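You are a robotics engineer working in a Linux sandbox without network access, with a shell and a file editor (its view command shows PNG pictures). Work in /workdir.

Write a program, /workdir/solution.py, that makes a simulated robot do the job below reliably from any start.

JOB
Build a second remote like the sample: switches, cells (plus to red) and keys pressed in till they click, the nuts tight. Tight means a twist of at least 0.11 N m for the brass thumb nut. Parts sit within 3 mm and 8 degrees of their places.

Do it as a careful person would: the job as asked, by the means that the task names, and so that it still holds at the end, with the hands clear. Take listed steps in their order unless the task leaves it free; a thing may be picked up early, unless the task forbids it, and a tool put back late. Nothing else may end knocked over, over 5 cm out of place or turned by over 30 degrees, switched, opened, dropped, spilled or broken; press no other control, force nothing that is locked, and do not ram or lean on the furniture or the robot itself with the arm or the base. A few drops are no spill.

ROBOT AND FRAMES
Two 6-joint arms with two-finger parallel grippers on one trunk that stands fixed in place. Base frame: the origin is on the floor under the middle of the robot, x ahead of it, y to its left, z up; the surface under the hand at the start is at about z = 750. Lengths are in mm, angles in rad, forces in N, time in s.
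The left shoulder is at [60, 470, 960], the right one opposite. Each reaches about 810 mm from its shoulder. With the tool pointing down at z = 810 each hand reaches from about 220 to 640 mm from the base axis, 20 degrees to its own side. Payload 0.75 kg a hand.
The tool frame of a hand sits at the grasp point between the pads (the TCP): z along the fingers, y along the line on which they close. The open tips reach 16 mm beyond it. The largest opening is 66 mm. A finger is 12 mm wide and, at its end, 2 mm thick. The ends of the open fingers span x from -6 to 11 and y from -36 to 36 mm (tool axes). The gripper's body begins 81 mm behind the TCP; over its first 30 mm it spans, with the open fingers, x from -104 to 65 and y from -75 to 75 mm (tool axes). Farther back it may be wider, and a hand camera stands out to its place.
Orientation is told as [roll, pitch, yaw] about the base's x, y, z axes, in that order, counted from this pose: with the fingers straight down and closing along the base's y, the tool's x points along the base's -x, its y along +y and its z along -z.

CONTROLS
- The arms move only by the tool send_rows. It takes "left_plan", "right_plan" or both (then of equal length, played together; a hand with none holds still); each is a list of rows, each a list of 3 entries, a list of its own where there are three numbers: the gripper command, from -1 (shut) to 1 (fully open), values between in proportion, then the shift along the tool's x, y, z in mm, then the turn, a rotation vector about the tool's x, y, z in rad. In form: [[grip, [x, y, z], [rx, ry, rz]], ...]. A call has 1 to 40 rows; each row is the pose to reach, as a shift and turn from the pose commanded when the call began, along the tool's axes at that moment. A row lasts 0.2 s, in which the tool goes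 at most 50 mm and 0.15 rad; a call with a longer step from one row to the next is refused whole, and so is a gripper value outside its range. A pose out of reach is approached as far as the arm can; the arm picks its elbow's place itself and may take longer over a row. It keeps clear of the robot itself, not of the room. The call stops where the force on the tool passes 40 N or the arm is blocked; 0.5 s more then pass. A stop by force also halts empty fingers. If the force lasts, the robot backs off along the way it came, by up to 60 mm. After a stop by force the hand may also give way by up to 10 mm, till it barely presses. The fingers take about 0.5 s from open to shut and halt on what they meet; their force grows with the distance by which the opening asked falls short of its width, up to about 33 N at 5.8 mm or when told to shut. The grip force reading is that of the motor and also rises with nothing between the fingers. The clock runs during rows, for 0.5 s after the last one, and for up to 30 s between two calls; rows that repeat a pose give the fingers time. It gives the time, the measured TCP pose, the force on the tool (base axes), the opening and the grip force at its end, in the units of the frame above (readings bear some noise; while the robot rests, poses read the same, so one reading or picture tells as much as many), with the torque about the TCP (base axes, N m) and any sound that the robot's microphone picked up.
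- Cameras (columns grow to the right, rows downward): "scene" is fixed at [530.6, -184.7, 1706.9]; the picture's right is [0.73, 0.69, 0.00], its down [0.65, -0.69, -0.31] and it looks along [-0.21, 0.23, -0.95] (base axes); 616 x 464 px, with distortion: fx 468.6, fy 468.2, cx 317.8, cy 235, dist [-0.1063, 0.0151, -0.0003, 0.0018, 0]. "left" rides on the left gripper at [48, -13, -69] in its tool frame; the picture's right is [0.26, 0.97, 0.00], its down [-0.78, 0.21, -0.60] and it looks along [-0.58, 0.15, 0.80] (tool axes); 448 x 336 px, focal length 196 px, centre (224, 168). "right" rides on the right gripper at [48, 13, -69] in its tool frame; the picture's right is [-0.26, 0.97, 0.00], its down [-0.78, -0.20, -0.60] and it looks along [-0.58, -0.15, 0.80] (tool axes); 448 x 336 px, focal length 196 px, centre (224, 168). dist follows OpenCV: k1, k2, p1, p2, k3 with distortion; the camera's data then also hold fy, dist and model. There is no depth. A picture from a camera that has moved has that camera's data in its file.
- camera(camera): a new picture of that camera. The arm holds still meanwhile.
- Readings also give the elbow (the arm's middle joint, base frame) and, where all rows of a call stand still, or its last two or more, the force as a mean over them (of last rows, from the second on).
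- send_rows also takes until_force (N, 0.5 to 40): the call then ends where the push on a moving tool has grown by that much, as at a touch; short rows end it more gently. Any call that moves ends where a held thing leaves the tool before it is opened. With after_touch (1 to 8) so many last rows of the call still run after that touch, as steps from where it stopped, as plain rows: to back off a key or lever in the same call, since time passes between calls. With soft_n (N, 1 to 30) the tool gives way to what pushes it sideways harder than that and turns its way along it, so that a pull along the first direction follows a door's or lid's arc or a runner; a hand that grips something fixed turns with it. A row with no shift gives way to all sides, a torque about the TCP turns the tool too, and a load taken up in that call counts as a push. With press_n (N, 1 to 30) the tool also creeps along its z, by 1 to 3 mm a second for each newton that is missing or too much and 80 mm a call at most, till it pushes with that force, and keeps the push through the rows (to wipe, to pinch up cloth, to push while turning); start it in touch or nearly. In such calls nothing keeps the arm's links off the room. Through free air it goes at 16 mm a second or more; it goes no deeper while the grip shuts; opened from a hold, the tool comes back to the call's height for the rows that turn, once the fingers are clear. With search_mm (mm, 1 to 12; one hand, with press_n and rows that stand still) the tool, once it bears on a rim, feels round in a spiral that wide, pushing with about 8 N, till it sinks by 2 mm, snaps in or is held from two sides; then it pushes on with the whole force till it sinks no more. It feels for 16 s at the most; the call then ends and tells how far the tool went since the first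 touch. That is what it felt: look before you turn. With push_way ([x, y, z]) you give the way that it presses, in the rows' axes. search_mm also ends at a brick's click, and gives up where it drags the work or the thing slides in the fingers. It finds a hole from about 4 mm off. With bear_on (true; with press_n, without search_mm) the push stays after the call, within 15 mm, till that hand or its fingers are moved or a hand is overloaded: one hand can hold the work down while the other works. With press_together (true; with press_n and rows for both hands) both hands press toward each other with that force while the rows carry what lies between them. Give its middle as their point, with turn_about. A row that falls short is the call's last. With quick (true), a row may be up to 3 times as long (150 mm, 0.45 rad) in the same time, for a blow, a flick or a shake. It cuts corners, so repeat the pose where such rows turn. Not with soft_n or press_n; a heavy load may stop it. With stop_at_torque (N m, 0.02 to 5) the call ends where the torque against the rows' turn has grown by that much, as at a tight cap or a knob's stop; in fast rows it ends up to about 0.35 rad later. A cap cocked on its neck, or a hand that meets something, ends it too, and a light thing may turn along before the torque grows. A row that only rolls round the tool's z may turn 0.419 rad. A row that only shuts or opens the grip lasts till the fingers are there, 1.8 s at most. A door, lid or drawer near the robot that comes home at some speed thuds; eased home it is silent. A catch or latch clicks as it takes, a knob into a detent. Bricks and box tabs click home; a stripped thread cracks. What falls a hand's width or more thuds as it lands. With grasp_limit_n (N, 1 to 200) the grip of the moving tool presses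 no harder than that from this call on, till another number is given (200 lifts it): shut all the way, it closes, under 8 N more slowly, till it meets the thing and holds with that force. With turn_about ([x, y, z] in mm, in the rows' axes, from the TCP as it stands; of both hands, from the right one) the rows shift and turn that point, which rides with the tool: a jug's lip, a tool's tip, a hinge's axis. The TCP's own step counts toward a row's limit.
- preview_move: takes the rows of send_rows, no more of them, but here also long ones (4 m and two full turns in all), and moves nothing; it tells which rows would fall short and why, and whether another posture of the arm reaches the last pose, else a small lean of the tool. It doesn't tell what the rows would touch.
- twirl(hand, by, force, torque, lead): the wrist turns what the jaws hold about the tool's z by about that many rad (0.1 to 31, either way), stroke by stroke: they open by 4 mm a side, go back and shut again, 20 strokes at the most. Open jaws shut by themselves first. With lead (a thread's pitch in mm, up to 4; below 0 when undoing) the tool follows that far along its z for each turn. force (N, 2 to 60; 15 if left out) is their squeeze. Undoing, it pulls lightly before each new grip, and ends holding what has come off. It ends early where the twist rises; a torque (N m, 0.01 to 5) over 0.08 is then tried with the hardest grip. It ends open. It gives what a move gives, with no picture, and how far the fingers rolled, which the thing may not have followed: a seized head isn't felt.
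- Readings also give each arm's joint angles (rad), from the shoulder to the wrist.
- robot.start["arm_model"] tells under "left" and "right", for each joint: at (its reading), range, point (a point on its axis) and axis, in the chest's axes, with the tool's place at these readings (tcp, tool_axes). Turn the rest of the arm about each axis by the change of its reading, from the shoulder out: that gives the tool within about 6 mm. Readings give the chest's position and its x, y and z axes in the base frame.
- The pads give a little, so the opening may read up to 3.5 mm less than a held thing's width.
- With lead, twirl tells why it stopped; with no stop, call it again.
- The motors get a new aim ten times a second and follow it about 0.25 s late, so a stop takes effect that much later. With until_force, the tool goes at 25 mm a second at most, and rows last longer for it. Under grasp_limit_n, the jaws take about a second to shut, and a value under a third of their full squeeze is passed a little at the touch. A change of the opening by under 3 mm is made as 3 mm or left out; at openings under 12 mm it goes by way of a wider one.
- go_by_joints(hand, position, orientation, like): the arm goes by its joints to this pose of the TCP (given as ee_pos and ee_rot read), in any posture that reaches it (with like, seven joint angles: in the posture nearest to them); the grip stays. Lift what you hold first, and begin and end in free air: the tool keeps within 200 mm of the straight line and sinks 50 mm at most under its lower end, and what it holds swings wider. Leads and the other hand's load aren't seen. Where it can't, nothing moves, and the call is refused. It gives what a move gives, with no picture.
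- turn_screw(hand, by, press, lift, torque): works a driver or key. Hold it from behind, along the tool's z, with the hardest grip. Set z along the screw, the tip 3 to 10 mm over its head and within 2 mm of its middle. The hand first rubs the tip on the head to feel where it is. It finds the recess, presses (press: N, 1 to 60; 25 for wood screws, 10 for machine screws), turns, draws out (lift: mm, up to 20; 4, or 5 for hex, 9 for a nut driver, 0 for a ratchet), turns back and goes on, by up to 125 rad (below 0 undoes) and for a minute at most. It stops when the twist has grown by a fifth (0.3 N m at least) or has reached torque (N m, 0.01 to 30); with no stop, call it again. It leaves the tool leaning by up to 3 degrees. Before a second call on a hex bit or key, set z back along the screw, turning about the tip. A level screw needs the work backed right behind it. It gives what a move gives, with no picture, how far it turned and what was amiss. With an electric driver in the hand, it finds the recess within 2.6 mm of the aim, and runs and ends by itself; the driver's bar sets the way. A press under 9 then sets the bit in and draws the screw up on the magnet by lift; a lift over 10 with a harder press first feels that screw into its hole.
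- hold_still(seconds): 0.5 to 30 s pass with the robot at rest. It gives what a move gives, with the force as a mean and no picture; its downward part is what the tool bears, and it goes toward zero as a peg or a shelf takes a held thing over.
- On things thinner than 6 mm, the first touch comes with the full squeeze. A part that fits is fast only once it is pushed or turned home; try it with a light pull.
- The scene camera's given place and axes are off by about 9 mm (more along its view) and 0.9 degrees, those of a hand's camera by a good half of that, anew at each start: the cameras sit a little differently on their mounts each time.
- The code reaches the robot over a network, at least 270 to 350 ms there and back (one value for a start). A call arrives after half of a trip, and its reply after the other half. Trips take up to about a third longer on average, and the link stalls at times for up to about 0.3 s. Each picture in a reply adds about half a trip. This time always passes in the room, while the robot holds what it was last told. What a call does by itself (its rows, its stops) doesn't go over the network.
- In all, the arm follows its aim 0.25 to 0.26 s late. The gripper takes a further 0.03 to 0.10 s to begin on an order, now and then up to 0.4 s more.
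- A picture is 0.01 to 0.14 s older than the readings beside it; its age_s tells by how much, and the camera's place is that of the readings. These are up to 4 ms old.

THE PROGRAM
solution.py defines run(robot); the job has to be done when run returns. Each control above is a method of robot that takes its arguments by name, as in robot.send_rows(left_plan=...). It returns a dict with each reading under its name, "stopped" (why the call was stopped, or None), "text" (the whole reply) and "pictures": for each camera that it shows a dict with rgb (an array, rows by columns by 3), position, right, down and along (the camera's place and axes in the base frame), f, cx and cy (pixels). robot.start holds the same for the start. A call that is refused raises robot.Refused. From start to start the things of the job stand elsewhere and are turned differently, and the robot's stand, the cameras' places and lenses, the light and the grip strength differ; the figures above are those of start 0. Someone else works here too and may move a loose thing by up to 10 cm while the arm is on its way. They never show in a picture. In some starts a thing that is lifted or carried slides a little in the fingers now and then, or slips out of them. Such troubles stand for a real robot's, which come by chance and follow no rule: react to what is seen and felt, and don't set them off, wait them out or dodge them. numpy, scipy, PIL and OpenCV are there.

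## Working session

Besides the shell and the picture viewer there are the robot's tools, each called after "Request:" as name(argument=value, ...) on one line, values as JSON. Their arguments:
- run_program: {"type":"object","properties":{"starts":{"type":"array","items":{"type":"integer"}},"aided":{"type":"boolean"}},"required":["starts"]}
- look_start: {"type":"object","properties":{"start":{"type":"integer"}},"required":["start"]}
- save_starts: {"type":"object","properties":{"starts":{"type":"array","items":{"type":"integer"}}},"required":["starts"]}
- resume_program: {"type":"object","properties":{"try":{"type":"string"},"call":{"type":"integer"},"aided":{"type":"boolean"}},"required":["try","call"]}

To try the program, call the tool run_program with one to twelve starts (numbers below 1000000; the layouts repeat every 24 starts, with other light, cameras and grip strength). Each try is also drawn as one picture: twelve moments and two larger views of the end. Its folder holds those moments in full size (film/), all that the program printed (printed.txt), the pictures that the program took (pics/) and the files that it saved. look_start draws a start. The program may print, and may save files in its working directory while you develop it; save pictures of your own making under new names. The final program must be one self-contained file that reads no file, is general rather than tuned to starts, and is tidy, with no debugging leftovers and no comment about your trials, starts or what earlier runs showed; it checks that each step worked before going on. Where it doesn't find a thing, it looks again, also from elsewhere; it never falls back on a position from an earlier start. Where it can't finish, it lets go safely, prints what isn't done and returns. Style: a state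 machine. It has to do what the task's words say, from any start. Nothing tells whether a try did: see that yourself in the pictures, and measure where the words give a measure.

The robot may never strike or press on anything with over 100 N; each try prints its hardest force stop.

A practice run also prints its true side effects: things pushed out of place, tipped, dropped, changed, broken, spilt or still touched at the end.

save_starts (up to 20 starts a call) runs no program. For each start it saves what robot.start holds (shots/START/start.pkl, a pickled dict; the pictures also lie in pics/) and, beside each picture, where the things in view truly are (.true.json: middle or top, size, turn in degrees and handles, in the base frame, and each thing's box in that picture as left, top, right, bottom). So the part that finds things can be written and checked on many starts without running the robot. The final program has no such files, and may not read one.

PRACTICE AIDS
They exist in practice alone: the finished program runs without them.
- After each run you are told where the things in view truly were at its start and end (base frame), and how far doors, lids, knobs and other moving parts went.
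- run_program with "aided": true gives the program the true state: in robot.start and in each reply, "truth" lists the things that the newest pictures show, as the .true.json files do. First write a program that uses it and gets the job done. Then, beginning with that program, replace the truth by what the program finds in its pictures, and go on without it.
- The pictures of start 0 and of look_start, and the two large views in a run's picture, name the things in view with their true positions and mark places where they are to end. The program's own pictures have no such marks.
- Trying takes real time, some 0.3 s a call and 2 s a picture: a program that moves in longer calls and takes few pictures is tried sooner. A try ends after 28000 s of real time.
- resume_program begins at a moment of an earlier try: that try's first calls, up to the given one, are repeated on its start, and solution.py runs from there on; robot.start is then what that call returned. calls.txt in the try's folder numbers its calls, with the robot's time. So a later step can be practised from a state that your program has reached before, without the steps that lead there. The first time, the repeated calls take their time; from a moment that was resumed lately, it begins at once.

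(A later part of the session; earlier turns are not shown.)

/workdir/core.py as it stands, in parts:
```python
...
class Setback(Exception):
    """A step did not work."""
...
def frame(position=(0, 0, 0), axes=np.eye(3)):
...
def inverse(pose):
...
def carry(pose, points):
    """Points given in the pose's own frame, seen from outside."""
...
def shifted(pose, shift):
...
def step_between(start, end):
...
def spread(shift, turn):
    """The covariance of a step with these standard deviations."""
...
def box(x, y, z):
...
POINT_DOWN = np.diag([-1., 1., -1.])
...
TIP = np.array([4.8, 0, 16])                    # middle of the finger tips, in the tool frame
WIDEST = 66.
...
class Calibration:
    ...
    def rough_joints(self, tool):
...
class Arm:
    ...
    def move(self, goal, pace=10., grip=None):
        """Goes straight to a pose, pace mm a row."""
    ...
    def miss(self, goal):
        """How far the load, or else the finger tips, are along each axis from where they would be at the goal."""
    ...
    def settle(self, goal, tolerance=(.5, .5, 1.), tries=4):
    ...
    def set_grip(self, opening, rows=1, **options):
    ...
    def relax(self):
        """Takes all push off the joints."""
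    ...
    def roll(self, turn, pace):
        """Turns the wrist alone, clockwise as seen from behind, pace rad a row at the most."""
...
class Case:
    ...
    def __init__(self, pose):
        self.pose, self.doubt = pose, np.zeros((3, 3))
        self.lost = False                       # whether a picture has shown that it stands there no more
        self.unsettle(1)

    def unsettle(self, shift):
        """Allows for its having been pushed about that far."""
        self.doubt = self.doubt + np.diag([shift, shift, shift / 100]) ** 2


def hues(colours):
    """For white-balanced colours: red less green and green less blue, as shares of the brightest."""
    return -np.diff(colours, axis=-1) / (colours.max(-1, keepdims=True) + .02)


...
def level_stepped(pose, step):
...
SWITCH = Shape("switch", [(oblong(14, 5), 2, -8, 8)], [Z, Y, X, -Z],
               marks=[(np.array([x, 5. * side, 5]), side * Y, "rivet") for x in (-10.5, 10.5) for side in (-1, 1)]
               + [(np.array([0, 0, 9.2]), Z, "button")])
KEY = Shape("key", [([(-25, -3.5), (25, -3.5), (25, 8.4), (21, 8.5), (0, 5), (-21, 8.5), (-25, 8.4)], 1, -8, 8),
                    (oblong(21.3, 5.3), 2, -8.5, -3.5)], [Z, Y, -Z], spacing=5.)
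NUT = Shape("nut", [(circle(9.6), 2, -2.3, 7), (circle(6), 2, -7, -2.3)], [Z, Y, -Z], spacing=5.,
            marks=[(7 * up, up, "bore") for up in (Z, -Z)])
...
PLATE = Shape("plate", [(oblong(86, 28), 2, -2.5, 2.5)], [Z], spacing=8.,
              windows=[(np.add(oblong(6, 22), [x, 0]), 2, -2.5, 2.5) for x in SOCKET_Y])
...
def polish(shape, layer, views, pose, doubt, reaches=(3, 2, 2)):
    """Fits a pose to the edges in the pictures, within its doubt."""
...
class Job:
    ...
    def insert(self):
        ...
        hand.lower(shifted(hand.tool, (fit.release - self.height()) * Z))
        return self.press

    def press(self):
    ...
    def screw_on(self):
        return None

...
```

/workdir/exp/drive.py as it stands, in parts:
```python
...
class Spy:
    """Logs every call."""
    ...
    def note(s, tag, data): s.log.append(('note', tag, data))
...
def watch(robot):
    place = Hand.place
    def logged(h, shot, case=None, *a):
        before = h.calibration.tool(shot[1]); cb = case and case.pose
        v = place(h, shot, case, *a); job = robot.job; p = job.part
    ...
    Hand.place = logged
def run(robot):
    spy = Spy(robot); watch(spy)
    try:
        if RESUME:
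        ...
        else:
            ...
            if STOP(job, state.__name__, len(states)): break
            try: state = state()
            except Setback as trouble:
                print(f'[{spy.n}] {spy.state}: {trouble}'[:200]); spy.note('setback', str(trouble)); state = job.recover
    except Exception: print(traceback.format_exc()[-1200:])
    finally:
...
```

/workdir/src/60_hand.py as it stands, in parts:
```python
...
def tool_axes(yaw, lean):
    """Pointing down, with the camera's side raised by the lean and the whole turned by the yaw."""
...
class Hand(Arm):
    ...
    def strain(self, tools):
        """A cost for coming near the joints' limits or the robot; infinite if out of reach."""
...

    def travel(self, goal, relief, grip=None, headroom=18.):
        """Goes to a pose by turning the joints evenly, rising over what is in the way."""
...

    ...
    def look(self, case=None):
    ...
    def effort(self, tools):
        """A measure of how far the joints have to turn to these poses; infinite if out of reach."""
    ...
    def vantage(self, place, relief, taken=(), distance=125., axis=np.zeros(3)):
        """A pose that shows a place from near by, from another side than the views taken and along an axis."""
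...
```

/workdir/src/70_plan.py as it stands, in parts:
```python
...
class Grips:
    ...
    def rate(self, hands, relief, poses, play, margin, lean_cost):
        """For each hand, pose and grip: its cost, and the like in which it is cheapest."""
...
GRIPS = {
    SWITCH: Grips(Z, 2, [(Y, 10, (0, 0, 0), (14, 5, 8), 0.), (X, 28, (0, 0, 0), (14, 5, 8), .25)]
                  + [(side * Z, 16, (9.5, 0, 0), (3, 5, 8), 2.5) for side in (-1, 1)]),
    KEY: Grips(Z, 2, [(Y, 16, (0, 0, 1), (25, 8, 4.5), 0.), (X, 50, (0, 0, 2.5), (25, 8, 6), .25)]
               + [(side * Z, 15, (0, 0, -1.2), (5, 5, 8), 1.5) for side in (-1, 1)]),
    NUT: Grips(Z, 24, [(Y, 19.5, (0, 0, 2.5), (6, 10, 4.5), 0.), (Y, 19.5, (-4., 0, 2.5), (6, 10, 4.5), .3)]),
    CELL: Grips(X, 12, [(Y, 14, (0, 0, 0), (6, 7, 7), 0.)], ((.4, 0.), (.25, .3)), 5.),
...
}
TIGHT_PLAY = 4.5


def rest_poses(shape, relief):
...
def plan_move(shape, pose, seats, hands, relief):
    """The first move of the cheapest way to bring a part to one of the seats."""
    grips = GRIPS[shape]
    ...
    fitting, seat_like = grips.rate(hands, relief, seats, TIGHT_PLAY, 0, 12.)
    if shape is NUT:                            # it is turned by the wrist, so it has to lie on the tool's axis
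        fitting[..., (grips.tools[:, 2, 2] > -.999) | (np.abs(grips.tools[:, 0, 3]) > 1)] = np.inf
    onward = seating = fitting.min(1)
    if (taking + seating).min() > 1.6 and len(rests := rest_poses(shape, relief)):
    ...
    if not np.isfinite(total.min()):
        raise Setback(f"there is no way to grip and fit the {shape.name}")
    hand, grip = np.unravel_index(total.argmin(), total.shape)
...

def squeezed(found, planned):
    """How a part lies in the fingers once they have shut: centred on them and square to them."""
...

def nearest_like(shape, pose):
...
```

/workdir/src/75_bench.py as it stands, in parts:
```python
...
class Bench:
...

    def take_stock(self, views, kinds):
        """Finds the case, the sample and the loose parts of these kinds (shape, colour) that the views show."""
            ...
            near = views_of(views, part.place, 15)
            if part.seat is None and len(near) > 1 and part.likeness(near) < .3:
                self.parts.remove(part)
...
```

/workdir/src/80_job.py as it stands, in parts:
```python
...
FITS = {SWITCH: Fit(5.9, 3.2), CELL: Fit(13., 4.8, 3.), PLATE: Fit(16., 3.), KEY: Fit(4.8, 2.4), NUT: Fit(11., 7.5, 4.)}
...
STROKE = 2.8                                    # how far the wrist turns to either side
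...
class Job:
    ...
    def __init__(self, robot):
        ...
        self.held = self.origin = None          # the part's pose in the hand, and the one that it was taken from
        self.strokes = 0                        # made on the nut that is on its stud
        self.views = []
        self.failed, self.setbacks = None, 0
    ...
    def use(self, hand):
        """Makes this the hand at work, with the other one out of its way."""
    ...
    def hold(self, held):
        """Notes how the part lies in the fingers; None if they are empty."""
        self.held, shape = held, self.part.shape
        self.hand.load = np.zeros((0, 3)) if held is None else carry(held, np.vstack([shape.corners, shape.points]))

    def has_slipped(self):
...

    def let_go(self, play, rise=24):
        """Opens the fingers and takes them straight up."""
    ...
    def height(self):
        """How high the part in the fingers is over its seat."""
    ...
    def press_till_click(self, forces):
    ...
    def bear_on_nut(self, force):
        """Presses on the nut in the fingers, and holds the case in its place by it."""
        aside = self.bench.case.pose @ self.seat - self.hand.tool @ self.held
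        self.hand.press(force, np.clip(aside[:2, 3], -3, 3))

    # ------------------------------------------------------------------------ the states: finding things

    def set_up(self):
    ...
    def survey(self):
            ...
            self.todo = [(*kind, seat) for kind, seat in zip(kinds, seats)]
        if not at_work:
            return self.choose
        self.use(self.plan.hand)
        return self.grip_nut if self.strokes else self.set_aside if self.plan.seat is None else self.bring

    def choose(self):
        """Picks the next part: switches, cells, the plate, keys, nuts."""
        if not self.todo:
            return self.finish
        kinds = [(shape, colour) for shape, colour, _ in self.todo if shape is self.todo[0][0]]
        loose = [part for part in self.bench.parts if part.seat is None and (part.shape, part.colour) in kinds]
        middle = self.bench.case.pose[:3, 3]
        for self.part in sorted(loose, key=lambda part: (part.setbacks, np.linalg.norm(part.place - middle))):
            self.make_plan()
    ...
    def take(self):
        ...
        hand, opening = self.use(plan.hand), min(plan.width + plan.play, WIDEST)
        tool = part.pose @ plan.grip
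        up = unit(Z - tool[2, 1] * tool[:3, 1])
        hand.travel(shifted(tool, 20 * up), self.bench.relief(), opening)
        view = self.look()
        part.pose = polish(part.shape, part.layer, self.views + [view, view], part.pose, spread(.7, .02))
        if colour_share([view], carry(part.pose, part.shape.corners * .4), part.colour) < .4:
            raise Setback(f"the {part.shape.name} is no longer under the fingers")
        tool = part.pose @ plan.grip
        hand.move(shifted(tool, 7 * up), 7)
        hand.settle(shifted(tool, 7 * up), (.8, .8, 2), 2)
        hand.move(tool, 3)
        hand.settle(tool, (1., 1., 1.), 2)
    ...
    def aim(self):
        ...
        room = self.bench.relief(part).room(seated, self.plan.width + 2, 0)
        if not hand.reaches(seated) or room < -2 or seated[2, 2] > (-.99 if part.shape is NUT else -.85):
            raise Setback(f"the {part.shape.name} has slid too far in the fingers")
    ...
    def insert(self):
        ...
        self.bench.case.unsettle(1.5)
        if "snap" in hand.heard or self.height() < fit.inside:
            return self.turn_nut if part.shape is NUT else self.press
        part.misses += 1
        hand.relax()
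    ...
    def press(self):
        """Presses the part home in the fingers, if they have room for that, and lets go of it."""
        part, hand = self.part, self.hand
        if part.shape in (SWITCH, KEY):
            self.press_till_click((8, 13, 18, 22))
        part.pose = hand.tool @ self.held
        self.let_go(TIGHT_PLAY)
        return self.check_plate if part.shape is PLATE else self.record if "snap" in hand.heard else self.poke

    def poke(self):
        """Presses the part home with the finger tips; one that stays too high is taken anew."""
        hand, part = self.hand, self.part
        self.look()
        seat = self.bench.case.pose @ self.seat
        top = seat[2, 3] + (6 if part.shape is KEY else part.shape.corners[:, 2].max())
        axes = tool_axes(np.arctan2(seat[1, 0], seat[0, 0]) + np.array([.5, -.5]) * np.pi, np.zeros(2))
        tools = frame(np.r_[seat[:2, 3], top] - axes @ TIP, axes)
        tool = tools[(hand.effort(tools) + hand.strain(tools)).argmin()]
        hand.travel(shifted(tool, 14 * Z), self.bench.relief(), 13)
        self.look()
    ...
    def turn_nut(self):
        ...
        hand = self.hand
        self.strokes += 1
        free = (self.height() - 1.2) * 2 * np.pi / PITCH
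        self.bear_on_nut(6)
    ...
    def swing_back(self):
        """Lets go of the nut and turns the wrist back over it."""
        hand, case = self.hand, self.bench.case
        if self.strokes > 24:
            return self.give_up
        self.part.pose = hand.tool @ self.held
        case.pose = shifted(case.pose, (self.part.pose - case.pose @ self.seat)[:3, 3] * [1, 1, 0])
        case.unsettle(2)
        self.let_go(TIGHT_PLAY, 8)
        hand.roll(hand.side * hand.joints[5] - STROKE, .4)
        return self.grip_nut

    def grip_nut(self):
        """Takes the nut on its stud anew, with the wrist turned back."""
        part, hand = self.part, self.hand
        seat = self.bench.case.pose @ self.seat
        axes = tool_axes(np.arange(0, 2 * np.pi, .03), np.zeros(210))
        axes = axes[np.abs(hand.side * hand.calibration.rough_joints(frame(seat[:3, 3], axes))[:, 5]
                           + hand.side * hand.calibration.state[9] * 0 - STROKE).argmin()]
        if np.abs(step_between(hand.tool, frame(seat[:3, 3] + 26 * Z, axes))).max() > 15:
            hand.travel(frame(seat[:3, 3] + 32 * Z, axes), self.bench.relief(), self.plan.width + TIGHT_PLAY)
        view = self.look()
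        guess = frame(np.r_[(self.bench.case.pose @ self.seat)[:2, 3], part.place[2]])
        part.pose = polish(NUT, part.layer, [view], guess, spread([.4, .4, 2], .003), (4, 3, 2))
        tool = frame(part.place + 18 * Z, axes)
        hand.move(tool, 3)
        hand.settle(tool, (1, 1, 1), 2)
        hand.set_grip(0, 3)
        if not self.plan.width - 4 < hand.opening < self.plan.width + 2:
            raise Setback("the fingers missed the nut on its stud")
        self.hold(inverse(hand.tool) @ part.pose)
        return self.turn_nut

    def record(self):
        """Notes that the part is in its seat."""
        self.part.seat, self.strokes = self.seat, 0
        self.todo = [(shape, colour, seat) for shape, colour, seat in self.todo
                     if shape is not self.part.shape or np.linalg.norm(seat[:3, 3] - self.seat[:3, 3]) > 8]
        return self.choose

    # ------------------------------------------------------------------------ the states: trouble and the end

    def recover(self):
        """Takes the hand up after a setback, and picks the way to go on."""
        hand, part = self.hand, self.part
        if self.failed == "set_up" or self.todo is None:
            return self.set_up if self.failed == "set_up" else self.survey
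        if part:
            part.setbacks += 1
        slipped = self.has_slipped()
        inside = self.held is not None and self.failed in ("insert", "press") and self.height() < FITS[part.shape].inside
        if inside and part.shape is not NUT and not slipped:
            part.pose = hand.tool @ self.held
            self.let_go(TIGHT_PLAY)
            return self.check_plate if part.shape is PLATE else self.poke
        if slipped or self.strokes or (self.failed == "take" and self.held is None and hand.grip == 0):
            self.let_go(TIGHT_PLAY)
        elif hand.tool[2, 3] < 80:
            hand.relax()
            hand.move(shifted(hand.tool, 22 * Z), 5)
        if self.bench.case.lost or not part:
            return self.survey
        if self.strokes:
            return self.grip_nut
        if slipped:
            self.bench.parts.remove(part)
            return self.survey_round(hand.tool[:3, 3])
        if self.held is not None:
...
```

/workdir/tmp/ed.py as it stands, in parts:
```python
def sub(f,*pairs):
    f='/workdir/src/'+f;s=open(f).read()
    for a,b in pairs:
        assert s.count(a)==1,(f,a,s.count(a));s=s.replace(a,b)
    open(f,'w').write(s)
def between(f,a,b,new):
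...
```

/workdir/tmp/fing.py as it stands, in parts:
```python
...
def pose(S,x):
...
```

```bash
cd /workdir/tmp && python3 - <<'E'
from ed import *
sub('70_plan.py',
('''    """The first move of the cheapest way to bring a part to one of the seats."""''','''    """The first move of the cheapest way to bring a part to one of the seats, or None if there is no way."""'''),
('''    if shape is NUT:                            # it is turned by the wrist, so it has to lie on the tool's axis
        fitting[..., (grips.tools[:, 2, 2] > -.999) | (np.abs(grips.tools[:, 0, 3]) > 1)] = np.inf
''','''    fitting[..., np.abs(grips.tools[:, 2, 2]) < STEEPEST_FIT] = np.inf
'''),
('''        raise Setback(f"there is no way to grip and fit the {shape.name}")''','''        return None'''),
('''[(Y, 19.5, (0, 0, 2.5), (6, 10, 4.5), 0.), (Y, 19.5, (-4., 0, 2.5), (6, 10, 4.5), .3)]''','''[(Y, 19.5, (0, 0, 2.5), (6, 10, 4.5), 0.)]'''),
('''TIGHT_PLAY = 4.5
''','''TIGHT_PLAY = 4.5
STEEPEST_FIT = .89                              # the cosine of the tool's greatest lean at a seat
'''),
('''def squeezed(''','''def plan_drag(plate, goal, hands, relief):
    """The hand and the grip with which to draw the case by its plate, till the plate is at the goal."""
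    grips = GRIPS[PLATE]
    costs, likes = grips.rate(hands, relief, plate[None], grips.play, 1, 6.)
    held = grips.likes[likes[:, 0]] @ grips.tools
    costs = costs[:, 0] + grips.costs + [hand.strain(goal @ tools) for hand, tools in zip(hands, held)]
    if not np.isfinite(costs.min()):
        raise Setback("no hand can draw the case along")
    hand, grip = np.unravel_index(costs.argmin(), costs.shape)
    return hands[hand], held[hand, grip]


def squeezed('''))
sub('60_hand.py',('''    def travel(self, goal''','''    def upright(self, place, roll):
        """The tool pose that points straight down at a place, with the wrist at this angle."""
        joints = self.calibration.joints(frame(place, tool_axes(-.8 * self.side, 0)))
        return self.calibration.tool(np.r_[joints[:5], self.side * roll])

    def elbow_bend(self, places):
        """The elbow's angle with the tool pointing straight down at these places."""
        return self.calibration.rough_joints(frame(places, POINT_DOWN))[..., 2] + self.calibration.state[6]

    def travel(self, goal'''))
sub('40_board.py',('''        self.pose, self.doubt = pose, np.zeros((3, 3))
''','''        self.pose, self.first_pose, self.doubt = pose, pose, np.zeros((3, 3))
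'''),('''        self.doubt = self.doubt + np.diag([shift, shift, shift / 100]) ** 2
''','''        self.doubt = self.doubt + np.diag([shift, shift, shift / 100]) ** 2

    def swing(self, pivot, turn):
        """Allows for its having been turned about a place, by about that angle."""
        step = turn * np.r_[np.cross(Z, self.pose[:3, 3] - pivot)[:2], 1]
        self.pose, self.doubt = level_stepped(self.pose, step), self.doubt + np.outer(step, step)
'''))
sub('75_bench.py',('def take_stock(self, views, kinds):','def take_stock(self, views, kinds, at_work):'),
('if part.seat is None and len(near) > 1','if part.seat is None and part is not at_work and len(near) > 1'))
sub('80_job.py',
('''        self.strokes = 0                        # made on the nut that is on its stud
''','''        self.strokes = 0                        # begun on the nut that is on its stud
        self.home = self.stand = None           # the case's pose as it was found, and for the work on the nuts
'''),
('''    def let_go(self, play, rise=24):''','''    def close_fingers(self, tool, up, width):
        """Comes down round a thing and grips it."""
        hand = self.hand
        hand.move(shifted(tool, 7 * up), 7)
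        hand.settle(shifted(tool, 7 * up), (.8, .8, 2), 2)
        hand.move(tool, 3)
        hand.settle(tool, (1., 1., 1.), 2)
        if hand.miss(tool).max() > 2.5:
            raise Setback("the fingers do not get down round the part")
        opening = hand.grip
        hand.set_grip(0, 3)
        if not width - 4 < hand.opening < width + 2:
            hand.set_grip(opening, 2)
            raise Setback("the fingers missed the part")

    def let_go(self, play, rise=24):'''),
('''        aside = self.bench.case.pose @ self.seat - self.hand.tool @ self.held
        self.hand.press(force, np.clip(aside[:2, 3], -3, 3))
''','''        aside = self.stand @ self.seat - self.hand.tool @ self.held
        self.hand.press(force, np.clip(aside[:2, 3], -3, 3))

    def elbow_bends(self, cases):
        """For each hand, pose of the case and nut yet to be turned: the elbow's angle over that nut."""
        places = carry(cases, [seat[:3, 3] + 30 * Z for shape, _, seat in self.todo if shape is NUT])
        return np.array([hand.elbow_bend(places) for hand in self.hands])
'''),
('''        if not at_work:
            return self.choose
''','''        if self.todo and self.todo[0][0] is not NUT:
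            self.home = self.bench.case.first_pose
        if not at_work:
            return self.choose
'''),
('''        if not self.todo:
            return self.finish
''','''        case = self.bench.case.pose
        if not self.todo:
            return self.check_case
        if self.todo[0][0] is NUT:
            self.stand = case
            if self.elbow_bends(case).max(0).min() < .58:
                return self.draw_case_near
'''),
('''        middle = self.bench.case.pose[:3, 3]
''',''),('part.place - middle','part.place - case[:3, 3]'),
('''        tool = part.pose @ plan.grip
        hand.move(shifted(tool, 7 * up), 7)
        hand.settle(shifted(tool, 7 * up), (.8, .8, 2), 2)
        hand.move(tool, 3)
        hand.settle(tool, (1., 1., 1.), 2)
        if hand.miss(tool).max() > 2.5:
            raise Setback(f"the fingers do not get down round the {part.shape.name}")
        hand.set_grip(0, 3)
        if not plan.width - 4 < hand.opening < plan.width + 2:
            raise Setback(f"the fingers missed the {part.shape.name}")
''','''        self.close_fingers(part.pose @ plan.grip, up, plan.width)
'''),
('''seated[2, 2] > (-.99 if part.shape is NUT else -.85):''','''-seated[2, 2] < STEEPEST_FIT - .05:'''),
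('''            return self.turn_nut if part.shape is NUT else self.press
''','''            return self.press
'''),
('''        self.let_go(TIGHT_PLAY)
        return self.check_plate if part.shape is PLATE else self.record if "snap" in hand.heard else self.poke

''','''        self.let_go(TIGHT_PLAY)
        if part.shape is NUT:
            self.strokes = 1
            return self.grip_nut
        return self.check_plate if part.shape is PLATE else self.record if "snap" in hand.heard else self.poke

'''),
('''        axes = tool_axes(np.arctan2(seat[1, 0], seat[0, 0]) + np.array([.5, -.5]) * np.pi, np.zeros(2))
        tools = frame(np.r_[seat[:2, 3], top] - axes @ TIP, axes)
        tool = tools[(hand.effort(tools) + hand.strain(tools)).argmin()]
''','''        turns, leans = box((-np.pi / 2, np.pi / 2), np.arange(-.4, .41, .1), [0]).T[:2]
        axes = seat[:3, :3] @ nearest_like(part.shape, inverse(seat))[:3, :3] * 1
        axes = tool_axes(np.arctan2(seat[1, 0], seat[0, 0]) + turns, leans)
        tools = frame(np.r_[seat[:2, 3], top] - axes @ TIP, axes)
        tool = tools[(.3 * hand.effort(tools) + hand.strain(tools) + 3 * np.abs(leans)).argmin()]
'''.replace("        axes = seat[:3, :3] @ nearest_like(part.shape, inverse(seat))[:3, :3] * 1\n","")),
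('''        self.strokes += 1
        free''','''        free'''),
('''        self.let_go(TIGHT_PLAY)
        self.bench.case.unsettle(12)
        self.look()
        return self.record
''','''        self.follow_nut()
        self.bench.case.swing(self.part.place, -.05)
        self.let_go(TIGHT_PLAY)
        return self.record
'''),
('''        hand, case = self.hand, self.bench.case
        if self.strokes > 24:
            return self.give_up
        self.part.pose = hand.tool @ self.held
        case.pose = shifted(case.pose, (self.part.pose - case.pose @ self.seat)[:3, 3] * [1, 1, 0])
        case.unsettle(2)
        self.let_go(TIGHT_PLAY, 8)
        hand.roll(hand.side * hand.joints[5] - STROKE, .4)
        return self.grip_nut
''','''        self.follow_nut()
        self.let_go(TIGHT_PLAY, 8)
        self.hand.roll(self.hand.side * self.hand.joints[5] - STROKE, .4)
        self.strokes += 1
        return self.grip_nut if self.strokes < 20 else self.give_up
'''),
('''    def elbow_bends(''','''    def follow_nut(self):
        """Notes where the fingers have taken the nut, and the case with it."""
        case = self.bench.case
        self.part.pose = self.hand.tool @ self.held
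        case.pose = shifted(case.pose, (self.part.pose - case.pose @ self.seat)[:3, 3] * [1, 1, 0])
        case.unsettle(2)

    def elbow_bends('''),
('''        inside = self.held is not None and self.failed in ("insert", "press") and self.height() < FITS[part.shape].inside
        if inside and part.shape is not NUT and not slipped:
            part.pose = hand.tool @ self.held
            self.let_go(TIGHT_PLAY)
            return self.check_plate if part.shape is PLATE else self.poke
        if slipped or self.strokes or (self.failed == "take" and self.held is None and hand.grip == 0):
            self.let_go(TIGHT_PLAY)
''','''        if self.failed in ("insert", "press") and self.held is not None and not slipped:
            if self.height() < FITS[part.shape].inside:
                return self.release
        if hand.grip == 0 and (slipped or self.strokes or self.held is None):
            hand.relax()
            hand.set_grip(min(hand.opening + TIGHT_PLAY, WIDEST), 2)
            self.hold(None)
        if hand.tool[2, 3] < 80:
'''),
('''        elif hand.tool[2, 3] < 80:
''',''),
('if self.bench.case.lost or not part:','if self.bench.case.lost or not part or self.failed == "survey":'),
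('''        """Presses the part home in the fingers, if they have room for that, and lets go of it."""
        part, hand = self.part, self.hand
        if part.shape in (SWITCH, KEY):
            self.press_till_click((8, 13, 18, 22))
        part.pose''','''        """Presses the part home in the fingers."""
        self.press_till_click((8, 13, 18, 22))
        return self.release

    def release(self):
        part, hand = self.part, self.hand
        part.pose'''),
('''self.height() < fit.inside:
            return self.press
''','''self.height() < fit.inside:
            return self.press if part.shape in (SWITCH, KEY) else self.release
'''),
('''        self.held, shape = held, self.part.shape
        self.hand.load = np.zeros((0, 3)) if held is None else carry(held, np.vstack([shape.corners, shape.points]))
''','''        self.held, self.hand.load = held, np.zeros((0, 3))
        if held is not None:
            self.hand.load = carry(held, np.vstack([self.part.shape.corners, self.part.shape.points]))
'''),
('''        self.use(self.plan.hand)
        return self.grip_nut if self.strokes else self.set_aside if self.plan.seat is None else self.bring
''','''        if self.strokes:
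            return self.grip_nut
        self.use(self.plan.hand)
        return self.set_aside if self.plan.seat is None else self.bring
'''))
between('80_job.py','    def grip_nut(self):','    def record(self):','''    def grip_nut(self):
        """Takes the nut on its stud with the tool along the stud and the wrist turned back."""
        part, place = self.part, (self.bench.case.pose @ self.seat)[:3, 3]
        hand = self.use(max(self.hands, key=lambda hand: hand.elbow_bend(place + 30 * Z)))
        if hand.elbow_bend(place + 30 * Z) < .5:
            return self.draw_case_near
        above = hand.upright(place + 32 * Z, STROKE)
        if (np.abs(step_between(hand.tool, above)) > [6, 6, 15, .2, .2, .2]).any():
            hand.travel(above, self.bench.relief(), self.plan.width + TIGHT_PLAY)
        view = self.look()
        guess = frame(np.r_[(self.bench.case.pose @ self.seat)[:2, 3], part.place[2]])
        part.pose = polish(NUT, part.layer, [view], guess, spread([.4, .4, 2], .003), (4, 3, 2))
        self.close_fingers(hand.upright(part.place + 18 * Z, STROKE), Z, self.plan.width)
        self.hold(inverse(hand.tool) @ part.pose)
        return self.turn_nut

    def draw_case_near(self):
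        """Draws the case to where a hand can point straight down at each stud."""
        shifts = box(np.arange(-48, 49, 4), np.arange(-60, 61, 4), [0])
        cases = shifted(self.bench.case.pose, shifts)
        lack = np.maximum(.68 - self.elbow_bends(cases).max(0).min(-1), 0)
        self.stand = cases[(1000 * lack + np.linalg.norm(shifts, axis=1)).argmin()]
        self.drag_case(self.stand)
        return self.grip_nut if self.strokes else self.choose

    def check_case(self):
        """Looks at the finished remote, and draws it back to its place if it is off that."""
        case = self.bench.case
        self.hand.travel(self.hand.vantage(case.pose[:3, 3], self.bench.relief(), distance=170), self.bench.relief(), WIDEST)
        self.look()
        off = step_between(case.pose, self.home)
        if np.linalg.norm(off[:2]) > 25 or abs(off[5]) > .25:
            self.drag_case(self.home)
        return self.finish

''')
sub('80_job.py',('''    # ------------------------------------------------------------------------ the states: finding things
''','''    def drag_case(self, goal):
        """Takes the case by its plate and draws it over the board to a pose."""
        case, relief = self.bench.case, self.bench.relief()
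        plate = next(part for part in self.bench.parts if part.shape is PLATE).seat
        hand, grip = plan_drag(case.pose @ plate, goal @ plate, self.hands, relief)
        self.use(hand).travel(shifted(case.pose @ plate @ grip, 25 * Z), relief, WIDEST)
        self.look()
        self.close_fingers(case.pose @ plate @ grip, Z, GRIPS[PLATE].widths[0])
        hand.move(goal @ plate @ grip, 3)
        hand.relax()
        case.pose = goal
        case.unsettle(3)
        hand.set_grip(WIDEST, 2)
        hand.move(shifted(hand.tool, 30 * Z), 5)
        self.look()

    # ------------------------------------------------------------------------ the states: finding things
'''))
E
cd .. && python3 - <<'E'
s=open('exp/drive.py').read()
s=s.replace('''            try: state = state()
            except Setback as trouble:
                print(f'[{spy.n}] {spy.state}: {trouble}'[:200]); spy.note('setback', str(trouble)); state = job.recover
''','''            state = job.step(state)
''').replace('''def run(robot):
    spy = Spy(robot); watch(spy)
''','''_print = print
def run(robot):
    spy = Spy(robot); watch(spy)
    def say(*a, **k):
        if str(a[0]).startswith('Setback'): spy.note('setback', a[0][11:]); a = (f'[{spy.n}]', a[0][11:150])
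        _print(*a, **k)
    globals()['print'] = say
''').replace('def logged(h, shot, case=None, *a):\n        before = h.calibration.tool(shot[1])','def logged(h, shot, case=None, *a):\n        before = h.calibration.tool(shot[1])')
open('exp/drive.py','w').write(s)
E
sed -n '/def recover/,/def give_up/p' src/80_job.py; python3 build.py; python3 -c "import core"; python3 -m pyflakes core.py 2>&1 | head
```

```text
    def recover(self):
        """Takes the hand up after a setback, and picks the way to go on."""
        hand, part = self.hand, self.part
        if self.failed == "set_up" or self.todo is None:
            return self.set_up if self.failed == "set_up" else self.survey
        if part:
            part.setbacks += 1
        slipped = self.has_slipped()
        if self.failed in ("insert", "press") and self.held is not None and not slipped:
            if self.height() < FITS[part.shape].inside:
                return self.release
        if hand.grip == 0 and (slipped or self.strokes or self.held is None):
            hand.relax()
            hand.set_grip(min(hand.opening + TIGHT_PLAY, WIDEST), 2)
            self.hold(None)
        if hand.tool[2, 3] < 80:
            hand.relax()
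            hand.move(shifted(hand.tool, 22 * Z), 5)
        if self.bench.case.lost or not part or self.failed == "survey":
            return self.survey
        if self.strokes:
            return self.grip_nut
        if slipped:
            self.bench.parts.remove(part)
            return self.survey_round(hand.tool[:3, 3])
        if self.held is not None:
            return self.set_aside
        return self.inspect if self.failed in ("poke", "check_plate") else self.survey_round(part.place)

    def give_up(self):
python3.13: No module named pyflakes
```

```bash
cd /workdir; wc -l src/*.py exp/*.py; ls runs | tail -5
```

```text
    92 src/10_base.py
   244 src/20_arm.py
   199 src/30_view.py
   202 src/40_board.py
   273 src/50_parts.py
   224 src/60_hand.py
   152 src/70_plan.py
   220 src/75_bench.py
   519 src/80_job.py
     4 src/90_run.py
    40 exp/cfg.py
    65 exp/drive.py
    24 exp/e1.py
    35 exp/e2.py
    70 exp/e3.py
    26 exp/e3m.py
    12 exp/e4.py
    34 exp/e5m.py
    19 exp/e6m.py
    16 exp/e7m.py
    35 exp/spy.py
  2505 total
016_start68
017_start68
018_start68
019_start68
020_start68
```

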